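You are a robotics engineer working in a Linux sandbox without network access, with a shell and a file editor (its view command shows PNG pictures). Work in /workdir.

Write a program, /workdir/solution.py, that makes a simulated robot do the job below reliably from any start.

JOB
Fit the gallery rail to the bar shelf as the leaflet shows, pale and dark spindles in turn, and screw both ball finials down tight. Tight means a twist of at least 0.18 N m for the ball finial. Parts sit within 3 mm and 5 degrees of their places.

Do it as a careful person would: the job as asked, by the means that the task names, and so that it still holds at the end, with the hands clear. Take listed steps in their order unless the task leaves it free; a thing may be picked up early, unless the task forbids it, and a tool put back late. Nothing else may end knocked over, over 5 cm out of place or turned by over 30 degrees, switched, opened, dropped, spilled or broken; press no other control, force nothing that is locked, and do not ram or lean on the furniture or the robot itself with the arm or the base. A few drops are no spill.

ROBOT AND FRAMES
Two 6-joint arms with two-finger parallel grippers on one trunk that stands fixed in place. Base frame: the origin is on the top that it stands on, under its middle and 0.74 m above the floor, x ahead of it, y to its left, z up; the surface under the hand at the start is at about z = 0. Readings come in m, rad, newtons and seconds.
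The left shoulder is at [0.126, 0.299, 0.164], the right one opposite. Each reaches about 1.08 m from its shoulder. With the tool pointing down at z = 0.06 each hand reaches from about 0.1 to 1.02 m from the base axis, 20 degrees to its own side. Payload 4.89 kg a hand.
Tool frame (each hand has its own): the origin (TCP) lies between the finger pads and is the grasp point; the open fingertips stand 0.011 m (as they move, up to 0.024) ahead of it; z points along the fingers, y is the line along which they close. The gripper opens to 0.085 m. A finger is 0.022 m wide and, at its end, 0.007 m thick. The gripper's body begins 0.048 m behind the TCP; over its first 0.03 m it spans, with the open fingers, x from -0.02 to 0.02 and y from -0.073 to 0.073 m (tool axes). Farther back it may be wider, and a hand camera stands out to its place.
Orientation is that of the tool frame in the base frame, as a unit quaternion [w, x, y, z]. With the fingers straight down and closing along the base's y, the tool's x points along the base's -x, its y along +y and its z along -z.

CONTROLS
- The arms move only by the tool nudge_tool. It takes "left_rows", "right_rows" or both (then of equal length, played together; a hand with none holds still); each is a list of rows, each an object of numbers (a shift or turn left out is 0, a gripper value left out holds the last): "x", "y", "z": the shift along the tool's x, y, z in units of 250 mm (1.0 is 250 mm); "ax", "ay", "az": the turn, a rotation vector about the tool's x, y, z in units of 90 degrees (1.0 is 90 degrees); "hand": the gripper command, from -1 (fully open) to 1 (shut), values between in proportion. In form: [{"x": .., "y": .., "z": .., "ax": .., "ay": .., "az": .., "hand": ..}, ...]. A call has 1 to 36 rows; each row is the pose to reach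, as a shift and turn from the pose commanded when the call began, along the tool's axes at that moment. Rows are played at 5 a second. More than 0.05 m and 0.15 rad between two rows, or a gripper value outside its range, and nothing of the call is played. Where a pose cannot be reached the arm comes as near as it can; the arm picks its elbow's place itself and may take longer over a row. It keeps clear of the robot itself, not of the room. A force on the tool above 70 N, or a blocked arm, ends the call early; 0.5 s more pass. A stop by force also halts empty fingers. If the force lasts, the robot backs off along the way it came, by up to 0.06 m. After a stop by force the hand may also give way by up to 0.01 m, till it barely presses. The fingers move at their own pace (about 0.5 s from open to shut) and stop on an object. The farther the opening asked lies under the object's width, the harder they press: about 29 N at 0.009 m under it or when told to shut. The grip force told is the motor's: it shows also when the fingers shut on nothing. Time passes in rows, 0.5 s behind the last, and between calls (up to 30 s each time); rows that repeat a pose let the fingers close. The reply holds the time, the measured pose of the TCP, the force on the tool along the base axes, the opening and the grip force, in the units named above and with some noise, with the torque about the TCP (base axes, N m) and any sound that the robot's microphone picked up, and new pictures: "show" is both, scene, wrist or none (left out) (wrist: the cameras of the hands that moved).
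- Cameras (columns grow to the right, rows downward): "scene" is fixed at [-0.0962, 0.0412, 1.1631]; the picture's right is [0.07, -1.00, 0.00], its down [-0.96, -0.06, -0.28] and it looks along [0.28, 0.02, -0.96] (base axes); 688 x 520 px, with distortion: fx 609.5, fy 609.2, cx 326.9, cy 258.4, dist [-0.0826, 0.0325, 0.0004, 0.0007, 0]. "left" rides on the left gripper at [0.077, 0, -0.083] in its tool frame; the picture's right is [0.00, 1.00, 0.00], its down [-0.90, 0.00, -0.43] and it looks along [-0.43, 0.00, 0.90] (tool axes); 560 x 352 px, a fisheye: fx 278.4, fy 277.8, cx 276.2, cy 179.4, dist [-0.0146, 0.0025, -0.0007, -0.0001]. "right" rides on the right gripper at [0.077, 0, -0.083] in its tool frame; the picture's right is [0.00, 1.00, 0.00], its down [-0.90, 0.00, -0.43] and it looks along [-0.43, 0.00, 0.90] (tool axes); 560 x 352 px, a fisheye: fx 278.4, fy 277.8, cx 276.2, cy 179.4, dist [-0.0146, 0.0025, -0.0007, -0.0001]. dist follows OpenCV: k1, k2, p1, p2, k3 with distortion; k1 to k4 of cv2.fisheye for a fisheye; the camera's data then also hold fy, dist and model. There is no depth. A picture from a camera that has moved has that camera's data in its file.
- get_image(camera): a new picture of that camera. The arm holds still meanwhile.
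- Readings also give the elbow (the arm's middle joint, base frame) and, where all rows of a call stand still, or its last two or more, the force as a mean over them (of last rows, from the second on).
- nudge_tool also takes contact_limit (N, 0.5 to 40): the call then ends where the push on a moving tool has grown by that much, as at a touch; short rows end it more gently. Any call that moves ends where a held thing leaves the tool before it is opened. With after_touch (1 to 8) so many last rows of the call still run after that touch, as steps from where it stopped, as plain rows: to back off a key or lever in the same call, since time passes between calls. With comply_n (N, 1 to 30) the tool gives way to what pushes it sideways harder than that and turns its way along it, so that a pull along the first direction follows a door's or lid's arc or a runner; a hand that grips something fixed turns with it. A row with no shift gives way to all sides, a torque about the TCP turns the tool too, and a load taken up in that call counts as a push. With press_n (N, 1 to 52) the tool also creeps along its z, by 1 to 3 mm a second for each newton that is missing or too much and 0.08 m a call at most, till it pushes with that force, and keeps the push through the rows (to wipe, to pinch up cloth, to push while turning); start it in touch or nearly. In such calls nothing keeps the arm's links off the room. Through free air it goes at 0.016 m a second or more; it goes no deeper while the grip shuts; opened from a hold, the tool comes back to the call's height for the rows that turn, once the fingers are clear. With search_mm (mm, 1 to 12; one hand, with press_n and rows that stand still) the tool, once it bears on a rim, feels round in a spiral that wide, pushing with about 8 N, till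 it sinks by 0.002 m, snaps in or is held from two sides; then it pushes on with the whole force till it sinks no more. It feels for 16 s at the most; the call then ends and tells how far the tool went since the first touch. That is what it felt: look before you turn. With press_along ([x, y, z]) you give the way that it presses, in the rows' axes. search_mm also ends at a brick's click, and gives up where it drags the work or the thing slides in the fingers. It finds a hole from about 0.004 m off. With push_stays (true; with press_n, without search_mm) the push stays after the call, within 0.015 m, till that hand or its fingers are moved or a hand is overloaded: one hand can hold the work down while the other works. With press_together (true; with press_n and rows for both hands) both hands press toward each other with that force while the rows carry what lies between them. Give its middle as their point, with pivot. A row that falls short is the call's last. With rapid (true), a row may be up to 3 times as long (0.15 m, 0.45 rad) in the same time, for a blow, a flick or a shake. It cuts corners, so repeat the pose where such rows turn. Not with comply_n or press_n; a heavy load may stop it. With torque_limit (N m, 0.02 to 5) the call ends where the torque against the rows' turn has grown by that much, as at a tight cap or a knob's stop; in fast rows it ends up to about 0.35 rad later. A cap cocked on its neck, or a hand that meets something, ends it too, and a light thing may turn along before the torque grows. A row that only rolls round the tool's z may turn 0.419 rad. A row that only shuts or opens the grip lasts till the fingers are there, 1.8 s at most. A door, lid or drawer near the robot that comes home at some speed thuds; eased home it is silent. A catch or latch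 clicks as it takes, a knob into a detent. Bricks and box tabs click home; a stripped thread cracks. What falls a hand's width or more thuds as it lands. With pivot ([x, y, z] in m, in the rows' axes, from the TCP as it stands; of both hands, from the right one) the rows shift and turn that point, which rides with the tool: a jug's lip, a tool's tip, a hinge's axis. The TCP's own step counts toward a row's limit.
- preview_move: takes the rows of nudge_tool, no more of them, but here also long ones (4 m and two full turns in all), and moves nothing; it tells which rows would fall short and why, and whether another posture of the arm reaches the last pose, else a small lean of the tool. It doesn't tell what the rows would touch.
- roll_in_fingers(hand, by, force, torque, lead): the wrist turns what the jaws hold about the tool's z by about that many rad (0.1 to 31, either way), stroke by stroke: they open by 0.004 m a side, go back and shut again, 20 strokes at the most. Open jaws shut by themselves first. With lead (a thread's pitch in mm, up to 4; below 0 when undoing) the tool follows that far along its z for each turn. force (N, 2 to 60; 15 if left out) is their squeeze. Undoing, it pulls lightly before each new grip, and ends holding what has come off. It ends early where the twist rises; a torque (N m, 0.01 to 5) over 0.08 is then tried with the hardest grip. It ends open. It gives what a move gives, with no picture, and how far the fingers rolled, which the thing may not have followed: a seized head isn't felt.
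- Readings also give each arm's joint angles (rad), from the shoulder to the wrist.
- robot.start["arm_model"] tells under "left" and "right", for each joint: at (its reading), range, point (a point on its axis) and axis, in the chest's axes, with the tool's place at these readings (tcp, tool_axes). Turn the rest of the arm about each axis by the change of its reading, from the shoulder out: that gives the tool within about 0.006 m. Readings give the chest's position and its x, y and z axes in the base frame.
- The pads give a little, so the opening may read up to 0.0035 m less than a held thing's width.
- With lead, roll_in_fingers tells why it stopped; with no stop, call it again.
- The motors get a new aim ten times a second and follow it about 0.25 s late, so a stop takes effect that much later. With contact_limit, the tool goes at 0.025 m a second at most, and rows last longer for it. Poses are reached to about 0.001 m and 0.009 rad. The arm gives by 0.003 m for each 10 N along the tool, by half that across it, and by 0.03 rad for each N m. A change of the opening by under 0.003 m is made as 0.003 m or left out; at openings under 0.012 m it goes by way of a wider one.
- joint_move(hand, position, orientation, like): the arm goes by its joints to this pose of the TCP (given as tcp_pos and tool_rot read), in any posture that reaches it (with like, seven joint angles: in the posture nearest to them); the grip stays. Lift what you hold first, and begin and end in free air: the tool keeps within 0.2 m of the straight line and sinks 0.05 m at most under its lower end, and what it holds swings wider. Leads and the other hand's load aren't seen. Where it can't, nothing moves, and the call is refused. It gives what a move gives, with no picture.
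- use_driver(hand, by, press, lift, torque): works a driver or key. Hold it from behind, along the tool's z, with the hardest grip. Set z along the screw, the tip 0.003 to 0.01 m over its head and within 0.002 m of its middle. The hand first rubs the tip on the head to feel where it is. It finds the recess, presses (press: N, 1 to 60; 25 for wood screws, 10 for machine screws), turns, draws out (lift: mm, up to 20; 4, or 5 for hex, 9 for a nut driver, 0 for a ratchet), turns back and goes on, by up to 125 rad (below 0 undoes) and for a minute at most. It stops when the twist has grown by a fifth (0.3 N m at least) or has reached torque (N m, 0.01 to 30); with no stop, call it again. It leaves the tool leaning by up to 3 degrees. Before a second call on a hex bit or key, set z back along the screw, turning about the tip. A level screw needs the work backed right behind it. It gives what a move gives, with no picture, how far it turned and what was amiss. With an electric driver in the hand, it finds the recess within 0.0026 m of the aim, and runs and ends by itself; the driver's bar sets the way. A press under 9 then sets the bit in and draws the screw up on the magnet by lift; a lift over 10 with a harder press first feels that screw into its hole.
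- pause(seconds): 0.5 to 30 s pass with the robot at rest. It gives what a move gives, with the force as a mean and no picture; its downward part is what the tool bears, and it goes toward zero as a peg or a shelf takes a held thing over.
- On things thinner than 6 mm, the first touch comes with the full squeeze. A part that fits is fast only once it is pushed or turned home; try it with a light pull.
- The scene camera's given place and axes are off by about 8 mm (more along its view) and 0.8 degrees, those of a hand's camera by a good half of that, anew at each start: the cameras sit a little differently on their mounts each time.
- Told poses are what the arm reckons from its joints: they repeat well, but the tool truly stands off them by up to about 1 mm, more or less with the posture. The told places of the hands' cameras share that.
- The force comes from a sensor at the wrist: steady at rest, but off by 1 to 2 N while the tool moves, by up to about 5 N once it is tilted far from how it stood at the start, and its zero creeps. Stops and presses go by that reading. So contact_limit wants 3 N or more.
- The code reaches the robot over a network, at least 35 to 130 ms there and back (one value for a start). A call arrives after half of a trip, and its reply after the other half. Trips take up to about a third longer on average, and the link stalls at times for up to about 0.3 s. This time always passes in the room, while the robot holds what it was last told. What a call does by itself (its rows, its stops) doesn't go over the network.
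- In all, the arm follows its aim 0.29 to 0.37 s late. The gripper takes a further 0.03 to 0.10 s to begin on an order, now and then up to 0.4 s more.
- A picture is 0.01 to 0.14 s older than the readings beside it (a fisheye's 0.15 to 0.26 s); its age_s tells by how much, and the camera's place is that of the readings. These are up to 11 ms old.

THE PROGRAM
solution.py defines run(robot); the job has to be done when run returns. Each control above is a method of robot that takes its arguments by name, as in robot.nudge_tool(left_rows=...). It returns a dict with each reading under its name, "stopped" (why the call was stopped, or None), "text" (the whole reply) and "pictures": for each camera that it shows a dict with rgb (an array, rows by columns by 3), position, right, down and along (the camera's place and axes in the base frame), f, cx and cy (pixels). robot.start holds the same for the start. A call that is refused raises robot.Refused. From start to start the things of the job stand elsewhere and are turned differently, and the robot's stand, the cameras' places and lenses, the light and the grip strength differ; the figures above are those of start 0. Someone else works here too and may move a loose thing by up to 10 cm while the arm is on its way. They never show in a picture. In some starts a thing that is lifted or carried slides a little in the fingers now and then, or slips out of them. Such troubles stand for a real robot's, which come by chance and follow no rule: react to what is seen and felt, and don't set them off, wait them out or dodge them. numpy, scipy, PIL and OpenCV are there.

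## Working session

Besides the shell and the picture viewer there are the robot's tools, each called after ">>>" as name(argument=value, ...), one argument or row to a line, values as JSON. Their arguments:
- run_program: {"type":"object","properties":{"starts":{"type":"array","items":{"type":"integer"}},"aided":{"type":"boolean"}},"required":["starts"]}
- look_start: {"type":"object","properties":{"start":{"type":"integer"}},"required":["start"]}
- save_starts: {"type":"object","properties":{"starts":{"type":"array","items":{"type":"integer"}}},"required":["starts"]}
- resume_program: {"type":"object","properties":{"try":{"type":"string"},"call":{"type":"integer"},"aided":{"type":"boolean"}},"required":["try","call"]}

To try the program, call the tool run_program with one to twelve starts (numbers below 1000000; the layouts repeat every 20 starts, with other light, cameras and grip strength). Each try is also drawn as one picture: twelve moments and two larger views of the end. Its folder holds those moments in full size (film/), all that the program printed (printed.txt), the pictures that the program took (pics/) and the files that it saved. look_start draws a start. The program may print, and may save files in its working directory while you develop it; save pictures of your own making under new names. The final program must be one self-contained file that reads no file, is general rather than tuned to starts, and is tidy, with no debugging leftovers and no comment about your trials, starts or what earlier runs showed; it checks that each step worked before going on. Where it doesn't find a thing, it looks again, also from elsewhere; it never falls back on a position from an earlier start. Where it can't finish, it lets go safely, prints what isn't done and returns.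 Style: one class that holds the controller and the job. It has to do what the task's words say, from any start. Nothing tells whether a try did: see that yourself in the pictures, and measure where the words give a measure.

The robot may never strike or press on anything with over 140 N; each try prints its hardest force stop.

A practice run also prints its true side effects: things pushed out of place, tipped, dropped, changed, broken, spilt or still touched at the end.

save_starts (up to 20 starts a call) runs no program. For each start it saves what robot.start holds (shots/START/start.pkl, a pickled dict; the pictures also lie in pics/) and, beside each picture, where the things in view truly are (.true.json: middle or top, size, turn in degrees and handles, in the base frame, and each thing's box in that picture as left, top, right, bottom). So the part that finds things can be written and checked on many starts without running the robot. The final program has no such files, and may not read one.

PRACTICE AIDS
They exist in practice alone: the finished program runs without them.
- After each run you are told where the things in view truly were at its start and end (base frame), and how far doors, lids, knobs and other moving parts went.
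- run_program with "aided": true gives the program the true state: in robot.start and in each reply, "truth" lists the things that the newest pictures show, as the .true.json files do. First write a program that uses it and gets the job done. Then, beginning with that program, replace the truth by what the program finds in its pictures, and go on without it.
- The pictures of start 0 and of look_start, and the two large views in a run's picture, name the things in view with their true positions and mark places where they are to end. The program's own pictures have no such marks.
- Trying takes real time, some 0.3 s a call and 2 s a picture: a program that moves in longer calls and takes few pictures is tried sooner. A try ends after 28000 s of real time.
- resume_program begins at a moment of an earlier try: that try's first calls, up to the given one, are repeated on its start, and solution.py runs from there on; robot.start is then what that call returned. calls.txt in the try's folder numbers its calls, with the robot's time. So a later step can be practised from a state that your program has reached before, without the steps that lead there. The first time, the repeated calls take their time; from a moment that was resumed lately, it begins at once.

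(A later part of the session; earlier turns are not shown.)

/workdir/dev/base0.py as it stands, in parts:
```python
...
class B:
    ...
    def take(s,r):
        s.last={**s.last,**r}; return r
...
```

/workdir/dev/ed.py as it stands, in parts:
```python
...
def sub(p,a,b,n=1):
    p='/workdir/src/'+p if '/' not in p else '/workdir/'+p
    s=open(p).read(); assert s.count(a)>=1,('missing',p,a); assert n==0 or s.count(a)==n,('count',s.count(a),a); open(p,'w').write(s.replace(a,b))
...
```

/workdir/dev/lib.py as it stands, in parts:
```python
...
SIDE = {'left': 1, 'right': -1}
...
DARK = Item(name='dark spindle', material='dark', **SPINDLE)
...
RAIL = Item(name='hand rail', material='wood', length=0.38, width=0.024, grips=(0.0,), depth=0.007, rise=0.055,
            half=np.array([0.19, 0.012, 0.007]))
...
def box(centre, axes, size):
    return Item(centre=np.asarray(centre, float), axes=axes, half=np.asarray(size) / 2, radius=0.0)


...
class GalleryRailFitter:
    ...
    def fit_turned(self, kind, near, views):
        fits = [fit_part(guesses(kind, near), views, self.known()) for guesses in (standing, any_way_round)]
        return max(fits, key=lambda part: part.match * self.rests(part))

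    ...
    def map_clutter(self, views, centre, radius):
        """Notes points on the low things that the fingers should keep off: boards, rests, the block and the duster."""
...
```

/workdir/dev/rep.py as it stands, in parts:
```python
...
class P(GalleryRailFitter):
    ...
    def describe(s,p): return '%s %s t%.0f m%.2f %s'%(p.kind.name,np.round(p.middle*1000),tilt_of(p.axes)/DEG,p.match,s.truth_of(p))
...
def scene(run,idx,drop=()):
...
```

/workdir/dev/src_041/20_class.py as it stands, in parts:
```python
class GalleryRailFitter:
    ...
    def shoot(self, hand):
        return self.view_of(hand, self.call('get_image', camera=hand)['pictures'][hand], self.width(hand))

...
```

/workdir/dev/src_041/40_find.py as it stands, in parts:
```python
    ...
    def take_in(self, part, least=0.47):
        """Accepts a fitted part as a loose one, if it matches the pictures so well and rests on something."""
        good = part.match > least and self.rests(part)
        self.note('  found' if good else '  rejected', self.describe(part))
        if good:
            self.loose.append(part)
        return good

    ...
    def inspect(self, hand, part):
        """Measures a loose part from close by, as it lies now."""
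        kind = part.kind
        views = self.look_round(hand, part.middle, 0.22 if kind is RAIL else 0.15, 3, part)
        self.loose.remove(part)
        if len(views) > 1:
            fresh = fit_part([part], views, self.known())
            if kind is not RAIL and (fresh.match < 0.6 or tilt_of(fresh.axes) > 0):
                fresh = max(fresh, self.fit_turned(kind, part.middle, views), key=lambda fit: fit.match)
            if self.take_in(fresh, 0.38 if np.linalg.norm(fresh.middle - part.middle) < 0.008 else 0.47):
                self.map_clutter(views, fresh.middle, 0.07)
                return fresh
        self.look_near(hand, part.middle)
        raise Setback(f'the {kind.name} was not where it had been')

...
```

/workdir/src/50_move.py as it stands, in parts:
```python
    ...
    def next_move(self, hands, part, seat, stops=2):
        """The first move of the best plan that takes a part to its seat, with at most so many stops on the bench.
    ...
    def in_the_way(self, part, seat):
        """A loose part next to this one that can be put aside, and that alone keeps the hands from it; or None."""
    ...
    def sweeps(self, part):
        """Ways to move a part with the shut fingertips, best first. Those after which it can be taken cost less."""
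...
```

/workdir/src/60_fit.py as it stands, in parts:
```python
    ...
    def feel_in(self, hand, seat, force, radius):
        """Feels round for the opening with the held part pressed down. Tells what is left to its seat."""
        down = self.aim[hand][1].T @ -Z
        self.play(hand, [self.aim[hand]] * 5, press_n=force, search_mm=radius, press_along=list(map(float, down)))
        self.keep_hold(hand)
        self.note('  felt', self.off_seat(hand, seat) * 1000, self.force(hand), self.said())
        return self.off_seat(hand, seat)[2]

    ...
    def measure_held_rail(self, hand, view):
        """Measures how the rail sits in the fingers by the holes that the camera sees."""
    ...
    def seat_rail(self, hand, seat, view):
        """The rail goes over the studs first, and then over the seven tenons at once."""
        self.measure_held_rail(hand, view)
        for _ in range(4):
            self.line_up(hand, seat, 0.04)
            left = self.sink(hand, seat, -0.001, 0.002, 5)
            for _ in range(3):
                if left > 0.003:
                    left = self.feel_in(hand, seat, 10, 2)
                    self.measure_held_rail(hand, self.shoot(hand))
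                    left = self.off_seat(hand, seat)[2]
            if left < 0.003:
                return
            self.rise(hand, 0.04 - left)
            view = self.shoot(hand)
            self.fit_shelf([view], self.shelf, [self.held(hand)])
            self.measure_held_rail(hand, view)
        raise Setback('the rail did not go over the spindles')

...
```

View /workdir/v/a.png

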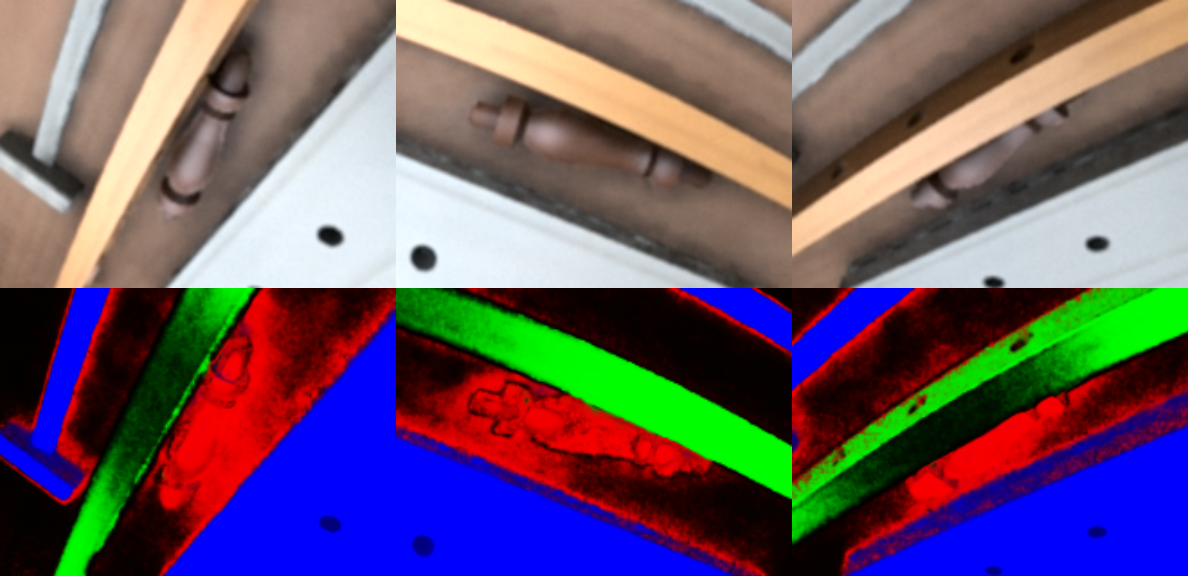

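```bash
cd /workdir; cat > dev/t22.py <<'E'
import glob,re
for f in sorted(glob.glob('/workdir/runs/02[5-9]*/log.txt')+glob.glob('/workdir/runs/0[34]*/log.txt')):
    if '042_start704' in f: continue
    L=open(f).read().split('\n'); n=0
    for i,l in enumerate(L):
        if 'not where it had been' in l:
            j=i
            while j>0 and 'STEP' not in L[j]: j-=1
            r=[x for x in L[j:i] if 'rejected' in x]
            n+=1
            if n<3: print(f.split('/')[3], r[0][:120] if r else l[:80])
    if n>2: print('   x',n)
E
python dev/t22.py | tail -40; cat src/50_move.py
```

```text
025_start14 [244 606 #65]   rejected pale spindle [236.8 189.9  32.8] t39 m0.43 err[-10.2  -6.1  -9.2] tilt 92
025_start14 [436 1087 #118] SETBACK the dark spindle was not where it had been
025_start25 [314 813 #89]   rejected dark spindle [160.  312.   11.2] t86 m0.47 err[1.  1.  2.2] tilt 92
025_start25 [355 901 #108]   rejected dark spindle [160.6 312.4  11.5] t94 m0.45 err[1.6 1.4 2.5] tilt 92
   x 6
025_start26 [277 740 #81]   rejected end post [ 285.1 -424.3    9.7] t14 m0.25 err[23.1  6.7 -2.3] tilt 88
026_start14 [419 1308 #113]   rejected ball finial [398.9  99.8   3.1] t0 m0.00 err[ 27.9 -90.2 -13.9] tilt 0
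026_start17 [449 1396 #122]   rejected ball finial [437.5 161.5  -1.9] t160 m0.00 err[-62.5  28.5 -18.9] tilt 0
034_start519 [354 945 #101]   rejected ball finial [440.2  60.7   3.5] t0 m0.00 err[ 42.2 -71.3 -13.5] tilt 0
038_start600 [521 1660 #143]   rejected ball finial [466.3 161.3  -8.6] t170 m0.00 err[ 95.3  39.3 -25.6] tilt 0

    # ------------------------------------------------------------ planning a part's move

    def way_in(self, hand, options, opening, but, rise=None):
        """The handiest clear way straight in to one of these (part's pose, hold): from so far above, or to pick it."""
        ways = []
        for part, hold in options:
            place, axes = tool_for(part, hold)
            if axes[2, 2] < -0.47:
                top = 0 if rise else max(part.middle[2] + lowest(part.kind, -part.axes) + 0.022, 0.07)
                back = rise * Z if rise else -0.03 * axes[:, 2] + Z * max(top - place[2] + 0.006 * axes[2, 2], 0)
                ways.append(Item(part=part, hold=hold, place=place, axes=axes, back=back, opening=opening))
        if not ways:
            return None
        places, axes, backs = (np.array([getattr(way, name) for way in ways]) for name in ('place', 'axes', 'back'))
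        stops = places[:, None] + backs[:, None] * np.array([[1], [0.5], [0.2], [0]])
        lines, reached = self.postures(hand, stops, axes[:, None])
        rooms, reached = np.full(len(ways), -1.0), reached.all(1)
        rooms[reached] = self.clearance(hand, lines[reached].reshape(-1, 6), opening, but).reshape(-1, 4).min(1)
        balls = np.vstack(hand_balls(opening))
        for way, line, room in zip(ways, lines, rooms):
            way.above, way.cost = line[0], np.inf
            # A seat in a narrow place may leave no way but one that cuts into the margins.
            if room > (-0.003 if but in self.seats else 0):
                gap = (self.clutter.query(way.place + balls[:, :3] @ way.axes.T, distance_upper_bound=0.05)[0]
                       - balls[:, 3]).min()
                failed = sum(np.linalg.norm(place - way.place) < 0.012 and abs(axes[:, 1] @ way.axes[:, 1]) > 0.93
                             and axes[:, 2] @ way.axes[:, 2] > 0.98 for place, axes in self.blocked)
                way.cost = (slant_cost(way.axes) + 0.4 * max(way.axes[2, 0], 0) + 2 * abs(way.axes[2, 1])
                            + max(1 - room / 0.01, 0) + 250 * max(0.005 - gap, 0) + 1.2 * (gap < -0.001) + 3 * failed
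                            + (room <= 0) + 2 * max(line[-1, 2] - 2.2, 0) + 0.04 * self.effort(hand, way.above))
        best = min(ways, key=lambda way: way.cost)
        return best if best.cost < np.inf else None

    def way_to(self, hand, hold, goals, seat=None):
        """The way in to one of these poses for a part that is held so: in its seat, or on the bench."""
        options = [(spun, hold) for goal in goals for spun in spins_of(goal)]
        return self.way_in(hand, options, hold.kind.width + 0.01, seat, hold.kind.rise if seat else 0.07)

    def ways_to_take(self, hand, part, leans):
        """The best way to pick a part with each of these leans, the handiest first."""
        shape, ways = graspable(part), []
        grips = shape.kind.grips if tilt_of(shape.axes) > 45 * DEG else shape.kind.grips[:1]
        # Where room is short, the fingers open less, and take the part nearer their tips or at another place.
        manners = [(0.018, 0, 0), (0.01, 0, 0.3), (0.01, 0.5, 0.8), (0.01, 0.8, 1.2)]
        for lean in np.array(sorted({sign * lean for lean in leans for sign in (-1, 1)})) * DEG:
            steep = [spun for spun in spins_of(shape) if spun.axes[2] @ [np.sin(lean), 0, np.cos(lean)] > 0.47]
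            for grip in grips:
                found = []
                for spare, shallow, penalty in manners:
                    if all(way.cost > 1 + slant_cost(way.axes) for way in found):
                        options = [(spun, pinched(spun, lean, grip, shallow)) for spun in steep]
                        way = self.way_in(hand, options, shape.kind.width + spare, part)
                        if way:
                            way.cost, way.fits = way.cost + penalty + 0.3 * (grip != grips[0]), grip == grips[0]
                            found.append(way)
                ways += sorted(found, key=lambda way: way.cost)[:1]
                if any(way.cost < 2 for way in found):
                    break
        return sorted(ways, key=lambda way: way.cost)

    def best_move(self, hand, takes, goal, seat=None):
        """The best of these ways to take a part that lets the hand bring it to a pose, or None."""
        best = None
        for take in takes:
            onward = (best is None or take.cost < best.cost) and self.way_to(hand, take.hold, [goal], seat)
            if onward and (best is None or take.cost + onward.cost < best.cost):
                best = Item(hand=hand, take=take, goal=goal, seat=seat, cost=take.cost + onward.cost)
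        return best

    def free_spots(self, kind, but=None):
        """A few places on the bench ahead of the shelf, best first, with room for a part and the hand."""
        if kind.name == RAIL.name:
            spots, reach = level_grid((0.4, 0.57), (0.15, 0.38), 0.01, 0.02), np.arange(-0.2, 0.21, 0.02)
        else:
            spots, reach = level_grid((0.32, 0.53), (-0.1, 0.25), 0.01, 0.02), np.zeros(1)
        spots = spots.reshape(-1, 3)
        points = spots[:, None] + reach[:, None] * Y
        room = np.min([distance_to(solid, points) for solid in self.obstacles(but)]
                      + [self.clutter.query(points)[0] + 0.01], (0, 2))
        merit = np.minimum(room, 0.12) - 0.1 * np.linalg.norm(spots - OPEN_BENCH, axis=1)
        chosen = []
        for i in np.argsort(-merit):
            if len(chosen) < 3 and room[i] > 0.04 and all(np.linalg.norm(spots[i] - spot) > 0.05 for spot in chosen):
                chosen.append(spots[i])
        return chosen

    def next_move(self, hands, part, seat, stops=2):
        """The first move of the best plan that takes a part to its seat, with at most so many stops on the bench.

        A post or finial goes on its stud only from standing, and the rail only from lying flat. With no seat, the part
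        goes no farther than to a free spot.
        """
        kind, shape = part.kind, graspable(part)
        level = shape.kind is kind and abs(part.axes[2, 1]) < 0.1 and part.axes[2, 2] > 0.985
        leans = (0, 12, 25) if kind is RAIL or level else (0, 12, 25, 35, 45, 55, 70, 90, 110, 125, 140)
        takes = {hand: self.ways_to_take(hand, part, leans) for hand in hands}
        good = {hand: [take for take in takes[hand] if take.cost < POOR_WAY] for hand in hands}
        takes, moves = good if any(good.values()) else takes, []

        def consider(move, later=0.0):
            if move:
                move.cost += later + 0.3 * (move.hand != self.hand)
                moves.append(move)

        if seat and (level or kind in (PALE, DARK)):
            for hand in hands:
                consider(self.best_move(hand, [take for take in takes[hand] if take.fits], self.seated(seat), seat))
        for how in range(1, stops + 1):
            goals = [goal for spot in self.free_spots(kind, part) for goal in resting(shape.kind, spot, how)]
            for goal, hand in product(goals, hands):
                least = min((move.cost for move in moves), default=np.inf)
                if takes[hand] and least > takes[hand][0].cost + 1.7 * how + 0.5 * len(moves):
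                    move = self.best_move(hand, takes[hand], goal)
                    if move and (kind is RAIL or not seat):
                        consider(move, 1)
                    elif move and move.cost + how < least:
                        following = self.next_move(SIDE, goal, seat, how - 1)
                        consider(following and move, following and 1 + following.cost)
        return min(moves, key=lambda move: move.cost, default=None)

    def in_the_way(self, part, seat):
        """A loose part next to this one that can be put aside, and that alone keeps the hands from it; or None."""
        for other in [other for other in self.loose if other is not part]:
            if distance_to(solid_of(other), part.middle) < 0.08:
                self.loose.remove(other)
                freed = is_good(self.next_move(SIDE, part, seat))
                self.loose.append(other)
                if freed and is_good(self.next_move(SIDE, other, None)):
                    return other
        return None

    # ------------------------------------------------------------ picking and setting down

    def holds(self, hand):
        return self.load[hand] is not None and self.width(hand) > 0.005

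    def keep_hold(self, hand):
        if not self.holds(hand):
            raise Setback('the part slipped from the fingers')

    def go_to(self, hand, way, opening=None):
        if not self.travel(hand, way.above, 2, opening):
            self.blocked.append((way.place, way.axes))
            return False
        return True

    def descend(self, hand, height, step, limit, **options):
        """Goes straight down, to this height or to a touch. Tells how far above that height it ended."""
        drop = self.pose(hand)[0][2] - height
        if drop > 0:
            self.shift(hand, np.linspace(0, -drop, int(drop / step) + 2)[1:, None] * Z, contact_limit=limit, **options)
        return self.pose(hand)[0][2] - height

    def rise(self, hand, by):
        return self.shift(hand, np.linspace(0, by, int(by / 0.012) + 2)[1:, None] * Z)

    def reach_in(self, hand, way):
        """Brings the open fingers round a part, and backs out again if they meet something."""
        self.slide(hand, way.place, step=0.005, contact_limit=5)
        short = np.linalg.norm(self.pose(hand)[0] - way.place)
        if short > 0.0035:
            self.blocked.append((way.place, way.axes))
            self.slide(hand, way.place + way.back, step=0.012)
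            raise Setback(f'the fingers stopped {short * 1000:.0f} mm short of the {way.part.kind.name}')
        if self.force(hand)[2] > 3:
            self.rise(hand, 0.001)

    def pick(self, hand, part, way):
        kind = way.part.kind
        if not self.go_to(hand, way, way.opening):
            raise Setback(f'the hand did not get to the {kind.name}')
        still = match(part, [evidence(self.shoot(hand), part, 0.006, 0.001, self.known(part))])
        self.note('  still', round(still, 2))
        if still < 0.2:
            self.loose.remove(part)
            self.look_near(hand, part.middle)
            raise Setback(f'the {kind.name} has been moved')
        self.reach_in(hand, way)
        self.grip(hand, 0.0)
        self.note('  gripped', self.width(hand), self.force(hand), (self.pose(hand)[0] - way.place) * 1000)
        if not -0.0045 < self.width(hand) - kind.width < 0.005:
            self.blocked.append((way.place, way.axes))
            if self.width(hand) < 0.003:
                self.loose.remove(part)
            self.grip(hand, way.opening)
            self.slide(hand, way.place + way.back, step=0.012)
            raise Setback(f'the fingers did not close on the {kind.name}')
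        hold = hold_of(way.part, *self.pose(hand))
        self.load[hand] = part_at(kind, hold.middle * [1, 0, 1], way.hold.axes)
        self.opening[hand] = self.width(hand)
        self.loose.remove(part)
        self.rise(hand, max(0.07 - part.middle[2] + lowest(part.kind, part.axes), 0.035))
        self.keep_hold(hand)
        if kind is RAIL and self.width(hand) > kind.width + 0.0015:
            raise Setback('the rail sits askew in the fingers')

    def let_go(self, hand, rise):
        self.grip(hand, self.load[hand].kind.width + 0.01)
        self.load[hand] = None
        self.rise(hand, rise)

    def set_down(self, hand, goals):
        """Sets the held part on the bench in one of these poses. Tells whether there was a way to."""
        for _ in range(3):
            way = self.way_to(hand, self.load[hand], goals)
            if way and self.go_to(hand, way):
                self.keep_hold(hand)
                self.descend(hand, way.place[2] + 0.012, 0.005, 4)
                self.descend(hand, way.place[2] - 0.006, 0.002, 3)
                self.keep_hold(hand)
                self.note('  set down', (self.pose(hand)[0] - way.place) * 1000, self.force(hand))
                part = carried(self.load[hand], *self.pose(hand))
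                if part.kind is RAIL_ON_EDGE:
                    self.tip_over(hand, part)
                else:
                    self.let_go(hand, 0.07)
                    self.loose.append(part)
                return True
        return False

    def tip_over(self, hand, rail):
        """Lets go of the rail as it leans on its edge, so that it settles on its broad face."""
        self.grip(hand, rail.kind.width + 0.006)
        self.load[hand] = None
        place, axes = self.aim[hand]
        self.slide(hand, place - 0.03 * axes[:, 2], step=0.004)
        self.rise(hand, 0.05)
        middle = np.append(rail.middle[:2], RAIL.half[2]) + RAIL.half[2] * unit(rail.axes[:, 2] * [1, 1, 0])
        self.loose.append(part_at(RAIL, middle, frame(Z, rail.axes[:, 0])))

    def put_aside(self, hand):
        """Sets down what the hand holds, as gently as the grip allows: the fingertips may reach the bench first."""
        kind = self.load[hand].kind
        for rest, gap, spot in product((1, 2, 3), (0, 0.005), self.free_spots(kind)):
            goals = [part_at(kind, goal.middle + gap * Z, goal.axes) for goal in resting(kind, spot, rest)]
            if goals and self.set_down(hand, goals):
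                return
        raise Setback(f'there is no room to set down the {kind.name}')

    def pushes(self, part):
        """Level shifts that would give a part more room without running it into anything, the best first."""
        solids = [solid for solid in self.obstacles(part) + self.mast + list(self.bases.values())
                  if solid.centre[2] + np.abs(solid.axes[2]) @ solid.half + solid.radius > part.middle[2]]
        higher = self.clutter.data[:, 2] > part.middle[2] - lowest(part.kind, part.axes) + 0.003
        # A long part is pushed straight on its end or well on its side; otherwise the fingers would glance off.
        balls, ways = balls_of(part), ring(1, 24)
        ways = ways[(np.abs(ways[:, 1]) < 0.1) | (np.abs(ways[:, 1]) > 0.7) | (part.kind is FINIAL)]
        shifts = np.vstack([0.045 * ways, 0.09 * ways]) @ frame(Z, balls[-1, :3] - balls[0, :3] + 1e-6 * X).T
        tracks = balls[:, :3] + (shifts[:, None] * np.linspace(0, 1, 7)[:, None])[:, :, None]
        room = np.min([distance_to(solid, tracks) for solid in solids]
                      + [cKDTree(self.clutter.data[higher, :2]).query(tracks[..., :2])[0]], (0, 3))
        merit = np.minimum(room[:, -1], 0.06) - 0.3 * np.linalg.norm(part.middle + shifts - OPEN_BENCH, axis=1)
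        clear = room.min(1) > np.minimum(room[:, 0], balls[0, 3]) - 0.002
        return shifts[clear][np.argsort(-merit[clear])]

    def way_behind(self, hand, part, shift):
        """The way in for the shut fingertips behind a part, from where they can push or rake it by this shift."""
        ahead, aside, balls = unit(shift), unit(np.cross(Z, shift)), balls_of(part)
        offsets = balls[:, :3] - part.middle
        tools = [(frame(turn(lean) @ -Z, x), np.linalg.norm(lean)) for x in (ahead, aside, -ahead, -aside)
                 for lean in np.vstack([np.zeros(3), ring(20 * DEG, 4), ring(40 * DEG, 8)]) @ frame(Z, ahead).T]
        stops = [part_at(part.kind, part.middle + share * shift, part.axes) for share in (0.3, 0.6, 1)]
        best = None
        for side in (0, -0.005, 0.005, -0.011, 0.011, -0.018, 0.018):
            if abs(side) < np.abs(offsets @ aside).max() + 0.006 and (best is None or best.cost > POOR_WAY):
                rear = (balls[:, 3] - offsets @ ahead)[np.abs(offsets @ aside - side) < 0.02].max()
                options = []
                for (axes, lean), gap in product(tools, (0.009, 0.014)):
                    tip = part.middle - (rear + gap) * ahead + side * aside + (0.008 * lean - 0.002) * Z
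                    options.append((part, hold_of(part, tip - finger_reach(0) * axes[:, 2], axes)))
                way = self.way_in(hand, options, 0.0, None)
                if way and all(self.way_in(hand, [(at, way.hold)], 0.0, part) for at in stops):
                    best = way if best is None or way.cost < best.cost else best
        return best

    def sweeps(self, part):
        """Ways to move a part with the shut fingertips, best first. Those after which it can be taken cost less."""
        sweeps = []
        for shift in self.pushes(part):
            ways = {hand: len(sweeps) < 8 and self.way_behind(hand, part, shift) for hand in SIDE}
            if any(ways.values()):
                moved = part_at(part.kind, part.middle + shift, part.axes)
                takes = [take.cost for hand in SIDE for take in self.ways_to_take(hand, moved, (0, 55, 90, 125))]
                later = np.clip(min(takes, default=np.inf) - 2, 0, 3) + 0.12 * len(sweeps)
                sweeps += [Item(hand=hand, shift=shift, way=way, cost=way.cost + later + 0.2 * (hand != self.hand))
                           for hand, way in ways.items() if way]
        return sorted(sweeps, key=lambda sweep: sweep.cost)

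    def sweep_clear(self, part, worth):
        """Moves a part toward more room, by a sweep that costs less than it is worth. Tells whether there was one."""
        for sweep in self.sweeps(part):
            hand, shift, way = sweep.hand, sweep.shift, sweep.way
            if sweep.cost < worth and self.go_to(hand, way):
                self.note('sweep', hand, shift * 1000, round(way.cost, 1), way.axes[:, 2] * 100)
                self.grip(hand, 0.0)
                self.reach_in(hand, way)
                self.slide(hand, way.place + shift, step=0.003, contact_limit=4)
                part.middle = part.middle + (self.pose(hand)[0] - way.place) * [1, 1, 0] - 0.005 * unit(shift)
                self.slide(hand, self.pose(hand)[0] + way.back, step=0.012)
                return True
        return False
```

```bash
cd /workdir/dev; python - <<'E'
from ed import *
sub('40_find.py',"if self.take_in(fresh, 0.38 if np.linalg.norm(fresh.middle - part.middle) < 0.008 else 0.47):","if self.take_in(fresh, 0.38):")
sub('60_fit.py',"""                    left = self.feel_in(hand, seat, 10, 2)
                    self.measure_held_rail(hand, self.shoot(hand))""","""                    self.feel_in(hand, seat, 10, 2)
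                    self.measure_held_rail(hand, self.shoot(hand))""")
E
./mk.sh job.py; cat t17.py | head -40; sed -n 1,140p ../src/20_class.py
```

```text
from t16 import *
from t14 import plan
for c in C[int(sys.argv[1])::2]:
    t=time.time(); print(c,plan(*case(*c)),'%.0fs'%(time.time()-t),flush=True)
if sys.argv[1]=='0':
  for n,h,q in ((5,'left',[95.7,-2.7,135.8,107.9,132.4,-2.2]),(16,'right',[102.1,-2.3,137.5,108.1,125.2,-.1])):
    f=world(n); q=np.array(q)*DEG
    for s in f.seats[:7 if n==5 else 10]: s.filled=True
    for k in range(4):
        f.came_by[h]=PARKED[None]; t=time.time(); a=f.route(h,PARKED,q); b=f.route(h,q,PARKED); print(n,f.clearance(h,q,moving=True),a is not None and len(a),b is not None and len(b),time.time()-t)
else:
  f=world(2)
  for s in f.seats[:10]: s.filled=True
  f.loose=[p for p in f.loose if p.kind is FINIAL]
  for p in f.loose: print(2,p.middle,plan(f,p,f.seats[10]))

class GalleryRailFitter:
    """The controller and the job.

    One arm works at a time while the other is parked. Each part is found, measured from close by, brought to its seat
    by touch, and then checked in a picture; after a setback the program looks again and goes on from how things stand.
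    """

    def __init__(self, robot):
        self.robot = robot
        self.state = dict(robot.start)
        self.random = np.random.default_rng(0)
        self.aim = {hand: self.pose(hand) for hand in SIDE}
        self.opening = dict.fromkeys(SIDE, FULL_OPENING)
        self.load = dict.fromkeys(SIDE)
        self.came_by = dict.fromkeys(SIDE, PARKED[None])
        self.shoulder, self.told_mount = {}, {}
        for hand in SIDE:
            self.shoulder[hand] = np.add(self.state['chest position'], self.state['arm_model'][hand]['point'][0])
            eye, axes = self.told_camera(self.state['pictures'][hand])
            place, tool = self.pose(hand)
            self.told_mount[hand] = (tool.T @ (eye - place), tool.T @ axes)
        self.mount = dict(self.told_mount)
        self.wood, self.shelf, self.shelf_level = {}, None, {}
        self.seats = [Item(kind=kind, along=along, up=up, filled=False, done=False, proud=0, tries=0)
                      for kind, along, up in STEPS]
        self.loose, self.clutter, self.blocked = [], cKDTree(np.zeros((0, 3))), []
        self.hand, self.stretch, self.set_aside = 'left', 0, None
        self.set_up_room()

    # ------------------------------------------------------------ readings

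    def call(self, control, **arguments):
        try:
            reply = getattr(self.robot, control)(**arguments)
        except self.robot.Refused as refusal:
            raise Setback(f'{control} was refused: {refusal}') from refusal
        self.state.update(reply)
        return reply

    def pose(self, hand):
        w, x, y, z = self.state[hand + '_tool_rot']
        return np.array(self.state[hand + '_tcp_pos']), Rotation.from_quat([x, y, z, w]).as_matrix()

    def joints(self, hand):
        return np.delete(self.state[hand + '_joint angles'], 2)

    def force(self, hand):
        return np.array(self.state[hand + '_contact_force'])

    def width(self, hand):
        return self.state[hand + '_gripper_width']

    # ------------------------------------------------------------ the arms' shape

    def chain(self, hand, joints):
        """Joint places, link directions and the tool's pose, for one posture or for rows of them."""
        s, q = SIDE[hand], np.asarray(joints)[..., None]
        ahead = np.cos(q[..., 0, :]) * X - s * np.sin(q[..., 0, :]) * Y
        inward = -s * np.cross(Z, ahead)
        upper, fore, drop = (np.sin(t) * ahead + np.cos(t) * Z for t in
                             (q[..., 1, :], q[..., 1, :] + q[..., 2, :], q[..., 1, :] + q[..., 2, :] - q[..., 3, :]))
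        link = -s * np.cross(inward, drop)
        elbow = self.shoulder[hand] + UPPER_ARM * upper
        wrist = elbow + FOREARM * fore
        centre = wrist + WRIST_SHIFT * inward + WRIST_LINK * link
        z = inward * np.cos(q[..., 4, :]) - drop * np.sin(q[..., 4, :])
        x = s * np.cross(z, link) * np.sin(q[..., 5, :]) - link * np.cos(q[..., 5, :])
        return Item(inward=inward, link=link, elbow=elbow, wrist=wrist, centre=centre,
                    place=centre + TOOL_LENGTH * z, axes=np.stack([x, np.cross(z, x), z], -1))

    def postures(self, hand, places, axes):
        """The elbow-up joint angles for rows of tool poses, and which of these can be reached."""
        s, z = SIDE[hand], axes[..., 2]
        d = places - TOOL_LENGTH * z - self.shoulder[hand]
        span = np.hypot(d[..., 0], d[..., 1])
        bearing = np.arctan2(d[..., 1], d[..., 0]) + s * np.arcsin(np.minimum(WRIST_SHIFT / span, 1))
        ahead = np.cos(bearing)[..., None] * X + np.sin(bearing)[..., None] * Y
        pitch = np.arctan2(-(z * ahead).sum(-1), -z[..., 2])
        link = np.cos(pitch)[..., None] * ahead - np.sin(pitch)[..., None] * Z
        out, up = ((d - WRIST_LINK * link) * ahead).sum(-1), (d - WRIST_LINK * link)[..., 2]
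        cosine = np.clip((out ** 2 + up ** 2 - UPPER_ARM ** 2 - FOREARM ** 2) / (2 * UPPER_ARM * FOREARM), -1, 1)
        elbow = np.arccos(cosine)
        lift = np.arctan2(out, up) - np.arctan2(FOREARM * np.sin(elbow), UPPER_ARM + FOREARM * cosine)
        q = np.stack([-s * bearing, lift, elbow, lift + elbow - pitch, np.arccos(-s * np.cross(ahead, z)[..., 2]),
                      s * np.arctan2(-(link * axes[..., 1]).sum(-1), -(link * axes[..., 0]).sum(-1))], -1)
        return q, np.all((q > JOINT_LOW) & (q < JOINT_HIGH), -1) & (span > WRIST_SHIFT + 0.03)

    def arm_rods(self, hand, c):
        """The links as (start, end, radius): shoulder, upper arm, elbow, forearm and the wrist's three."""
        top, i, z = self.shoulder[hand], c.inward, c.axes[..., 2]
        return [(top + 0.06 * i, top + 0.155 * i, 0.08), (top + 0.138 * i, c.elbow + 0.138 * i, 0.052),
                (c.elbow + 0.02 * i, c.elbow + 0.15 * i, 0.058), (c.elbow + 0.007 * i, c.wrist + 0.007 * i, 0.04),
                (c.wrist - 0.013 * i, c.wrist + 0.127 * i, 0.042),
                (c.centre - 0.12 * c.link, c.centre, 0.042), (c.centre - 0.02 * z, c.centre + 0.07 * z, 0.042)]

    def arm_solids(self, hand, posture):
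        c = self.chain(hand, posture)
        camera = c.place + c.axes @ hand_balls(FULL_OPENING)[1][0, :3]
        return ([rod(*link) for link in self.arm_rods(hand, c)]
                + [rod(c.centre, c.place - 0.04 * c.axes[:, 2], 0.075), rod(c.centre, camera, 0.035)])

    # ------------------------------------------------------------ finding a way

    def set_up_room(self):
        """The bounds that the arms keep to, the robot's own parts, and room for what is not yet seen."""
        self.bounds = [box([1.17, 0, 0], np.eye(3), [1, 3, 3]), box([0, -1.07, 0], np.eye(3), [3, 1, 3]),
                       box([0, 1.11, 1.13], np.eye(3), [3, 1, 2]), box([0, 1.19, 0], np.eye(3), [3, 1, 3])]
        self.bases = {hand: rod(top * [1, 1, 0], top, 0.068) for hand, top in self.shoulder.items()}
        self.mast = [rod([0, 0, 0], [0, 0, 0.05], 0.052), box([0, 0, 0.08], np.eye(3), [0.14, 0.1, 0.04]),
                     rod([0, 0, 0.1], [-0.15, 0, 0.8], 0.03), rod([-0.15, -0.05, 0.85], [-0.15, 0.05, 0.85], 0.09)]
        self.idle = {hand: self.arm_solids(hand, PARKED) for hand in SIDE}
        self.leaflet = box([0.59, -0.3, 0.135], np.eye(3), [0.42, 0.56, 0.27])
        self.unseen = [box([0.3, 0.1, 0.06], np.eye(3), [0.4, 1.0, 0.12])]

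    def known(self, but=None):
        """The shelf, the parts fitted to it and the loose parts."""
        if self.shelf is None:
            return []
        fitted = [self.seated(seat) for seat in self.seats if seat.filled and seat is not but]
        return [self.shelf_body()] + fitted + [part for part in self.loose if part is not but]

    def obstacles(self, but=None):
        solids = [self.leaflet] + self.unseen + [solid_of(part) for part in self.known(but)]
        for along in (-STUD_AT, STUD_AT) if self.shelf else ():
            if getattr(but, 'along', None) != along:
                top = self.on_shelf(self.shelf, along, 0, STUD_TOP - SHELF_TOP - STUD_RADIUS)
                solids.append(rod(top * [1, 1, 0], top, STUD_RADIUS))
        return solids

    def clearance(self, hand, postures, opening=None, but=None, moving=False):
        return self.rooms(hand, postures, opening, but, moving).min(1)

    def rooms(self, hand, postures, opening=None, but=None, moving=False):
        """For each posture, the room left beyond the safety margins: round the hand, and round the arm.

        On the move, the hand and its load keep wider of things, take nothing between the open fingers, and stay above
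        all that may lie about on the bench.
        """
        c = self.chain(hand, np.atleast_2d(postures))
```

```bash
cd /workdir/dev; cat t14.py | head -50; cat > t23.py <<'E'
from rep import *
import time
f,V=scene('042_start704',[120,121,122],drop=(DARK,))
f.leaflet=box([0.59,-0.3,0.135],np.eye(3),[0.2,0.44,0.27]); f.hand='right'
p=f.fit_turned(DARK,np.array([.3064,.3814,.0277]),V); print(f.describe(p)); f.loose.append(p)
f.map_clutter(V,p.middle,.15)
seat=[s for s in f.seats if not s.filled][0]
t=time.time(); m=f.next_move(SIDE,p,seat); print(m and (m.hand,m.take.cost,m.cost,m.seat is not None),time.time()-t)
o=f.in_the_way(p,seat); print(o and o.kind.name,time.time()-t)
print([(s.hand,s.shift,s.cost) for s in f.sweeps(p)][:3],time.time()-t)
E
python t23.py
```

```text
# recoverability of parts dropped anywhere against something (kinematic only)
from tp import *
def plan(f,p,seat):
    tr=''; stuck=0
    for it in range(1,8):
        m=f.next_move(SIDE,p,seat)
        if is_good(m): return tr+'take %s %.1f/%.1f'%(m.hand[0],m.take.cost,m.cost)
        o=it%2 and f.in_the_way(p,seat)
        if o:
            g=f.next_move(SIDE,o,None).goal; f.loose.remove(o); f.loose.append(g); tr+='aside %s %s; '%(o.kind.name,np.round(g.middle[:2]*1000)); continue
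        for w in f.sweeps(p):
            hand,shift=w.hand,w.shift
            if w.cost<(m.take.cost+.5 if m else 99) and f.route(hand,PARKED,w.way.above) is not None: break
        else: return tr+('POOR %.1f'%m.take.cost if m else 'STUCK')
        tr+='push %s %s; '%(hand[0],np.round(shift[:2]*1000)); p.middle=p.middle+shift
        if distance_to(solid_of(f.shelf_body()),p.middle*[1,1,0]+.01*Z)>0: p.middle[2]=lowest(p.kind,p.axes)
    return tr+'ENDLESS'
if __name__=='__main__': rng=np.random.default_rng(int(sys.argv[1])); N=int(sys.argv[2])
for n in map(int,sys.argv[3:]) if __name__=='__main__' else ():
    f=world(n); f.hand='right'; all_=sorted(f.loose,key=lambda p:-abs(p.middle[1]))
    for k in range(N):
        step=rng.choice([0,1,2,3,4,5,6,6,7,8,10,11])
        if n==11 and k==0: step=6
        for i,s in enumerate(f.seats): s.filled=i<step
        seat=f.seats[step]; kind=seat.kind
        f.loose=[]
        for K in (PALE,DARK,POST,RAIL,FINIAL):
            f.loose+=[p for p in all_ if p.kind is K][:max(sum(s.kind is K and not s.filled for s in f.seats)-(K is kind),0)]
        src=[p for p in all_ if p.kind is kind][0].middle
        while True:
            c=src+(f.seated(seat).middle-src)*rng.uniform(0,.7)+rng.normal(0,.07,3)*[1,1,0]
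            ax=upright(heading(rng.uniform(0,6.28) if rng.random()<.5 else rng.integers(4)*np.pi/2+rng.normal(0,.05))+Z*(.16 if kind is FINIAL else -.04 if kind is not POST else 0))
            if n==11 and k==0: c=np.array([.3305,.3365,0]); ax=upright(Y-.04*Z)
            d=distance_to(solid_of(f.shelf_body()),c*[1,1,0]+.01*Z); p=part_at(kind,np.append(c[:2],lowest(kind,ax)+(SHELF_TOP if d<0 else 0)),ax); B=balls_of(p)
            S=f.obstacles()+f.mast+list(f.bases.values()); S=[s for s in S if d>=0 or np.abs(s.half-SHELF.half).max()>1e-6]
            room=min((distance_to(s,B[:,:3])-B[:,3]).min() for s in S)
            if d>=0: room=min(room,(cKDTree(f.clutter.data[:,:2]).query(B[:,:2])[0]-B[:,3]).min())
            if 0<room<.01 or (n==11 and k==0): break
        f.loose.append(p); t=time.time()
        print(n,kind.name.split()[-1][:4],step,'on ' if d<0 else 'off',np.round(p.middle[:2]*1000),'yaw %d'%(np.arctan2(ax[1,2],ax[0,2])/DEG),plan(f,p,seat),'%.0fs'%(time.time()-t),flush=True)
dark spindle [305. 404.  16.] t101 m0.43 err[-1.  -2.8  7.2] tilt 92
None 1.1373553276062012
None 2.0696094036102295
[('right', array([ 0.0049, -0.0899,  0.    ]), np.float64(3.1619609208259476)), ('right', array([-0.0025,  0.0449,  0.    ]), np.float64(3.837666798565022)), ('right', array([-0.0049,  0.0899,  0.    ]), np.float64(3.957666798565022))] 4.542997360229492
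```

```bash
cd /workdir/dev; cat >> t23.py <<'E'
for q in f.loose: print(q.kind.name,q.middle,q.axes[:,0],q.axes[:,2])
print([t for t in f.T if 'block' in t['name'] or 'rest' in t['name'] or 'rail' in t['name']])
rail=[q for q in f.loose if q.kind is RAIL][0]
m=f.next_move(SIDE,rail,None); print('rail',m and (m.hand,m.take.cost,m.cost))
f.loose.remove(rail); m=f.next_move(SIDE,p,seat); print('freed',m and (m.hand,m.take.cost,m.cost))
E
python t23.py | tail -12 | cut -c1-700
```

```text
None 1.0780653953552246
None 1.9520349502563477
[('right', array([ 0.0049, -0.0899,  0.    ]), np.float64(3.1619609208259476)), ('right', array([-0.0025,  0.0449,  0.    ]), np.float64(3.837666798565022)), ('right', array([-0.0049,  0.0899,  0.    ]), np.float64(3.957666798565022))] 4.33768367767334
end post [ 0.2898 -0.2893  0.0323] [1. 0. 0.] [0. 0. 1.]
end post [ 0.2563 -0.1902  0.041 ] [1. 0. 0.] [0. 0. 1.]
ball finial [ 0.1759 -0.2115  0.0222] [0.6874 0.7186 0.1055] [-0.7254  0.6721  0.1488]
ball finial [ 0.1282 -0.2384  0.013 ] [-0.5791  0.2146  0.7865] [-0.5489 -0.8159 -0.1816]
dark spindle [0.305  0.4042 0.0162] [0.9854 0.0216 0.1692] [ 0.0539 -0.9806 -0.1882]
hand rail [0.326  0.3768 0.0125] [-0.0405  0.9992 -0.006 ] [0.9992 0.0405 0.    ]
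[{'name': 'hand rail', 'centre': [0.325, 0.378, 0.012], 'size': [0.38, 0.024, 0.014], 'yaw': -88.0, 'tilt': 90, 'foot_top_z': [0.0, 0.024]}, {'name': 'spindle block', 'centre': [0.222, 0.418, 0.011], 'size': [0.2, 0.12, 0.021], 'yaw': -88.0, 'tilt': 0, 'foot_top_z': [0.0, 0.021]}, {'name': 'rail rest', 'centre': [0.369, 0.383, 0.007], 'size': [0.224, 0.05, 0.014], 'yaw': -88.0, 'tilt': 0, 'foot_top_z': [0.0, 0.014]}]
rail None
freed ('right', np.float64(1.944328441771135), np.float64(3.068306213438625))
```

```bash
cd /workdir; python dev/final.py /workdir/solution.py; wc -l solution.py; python -m pyflakes solution.py 2>&1 | head; python -c "import ast;ast.parse(open('solution.py').read())"; grep -n "note\|pickle\|open(\|truth" solution.py | head; diff runs/041_start701/solution.py solution.py; md5sum solution.py; rm -rf dev/src_043; cp -r src dev/src_043
```

```text
unused: ['run', '__init__']
long: []
1945 lines
1944 solution.py
python3.13: No module named pyflakes
1145:        """How well the pictures show a seat's part in its seat. A finial may still stand proud: that is noted."""
172a173
>         body += [(x, s * (half + 0.0255), tip - 0.051, 0.007) for x in (-0.008, 0.008)]
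1300c1301
<             if self.take_in(fresh, 0.38 if np.linalg.norm(fresh.middle - part.middle) < 0.008 else 0.47):
---
>             if self.take_in(fresh, 0.38):
1333c1334,1335
<             if room > 0:
---
>             # A seat in a narrow place may leave no way but one that cuts into the margins.
>             if room > (-0.003 if but in self.seats else 0):
1340c1342
<                             + 2 * max(line[-1, 2] - 2.2, 0) + 0.04 * self.effort(hand, way.above))
---
>                             + (room <= 0) + 2 * max(line[-1, 2] - 2.2, 0) + 0.04 * self.effort(hand, way.above))
1761c1763
<                     left = self.feel_in(hand, seat, 10, 2)
---
>                     self.feel_in(hand, seat, 10, 2)
98cadc630f87945c89d9049f359b723d  solution.py
```

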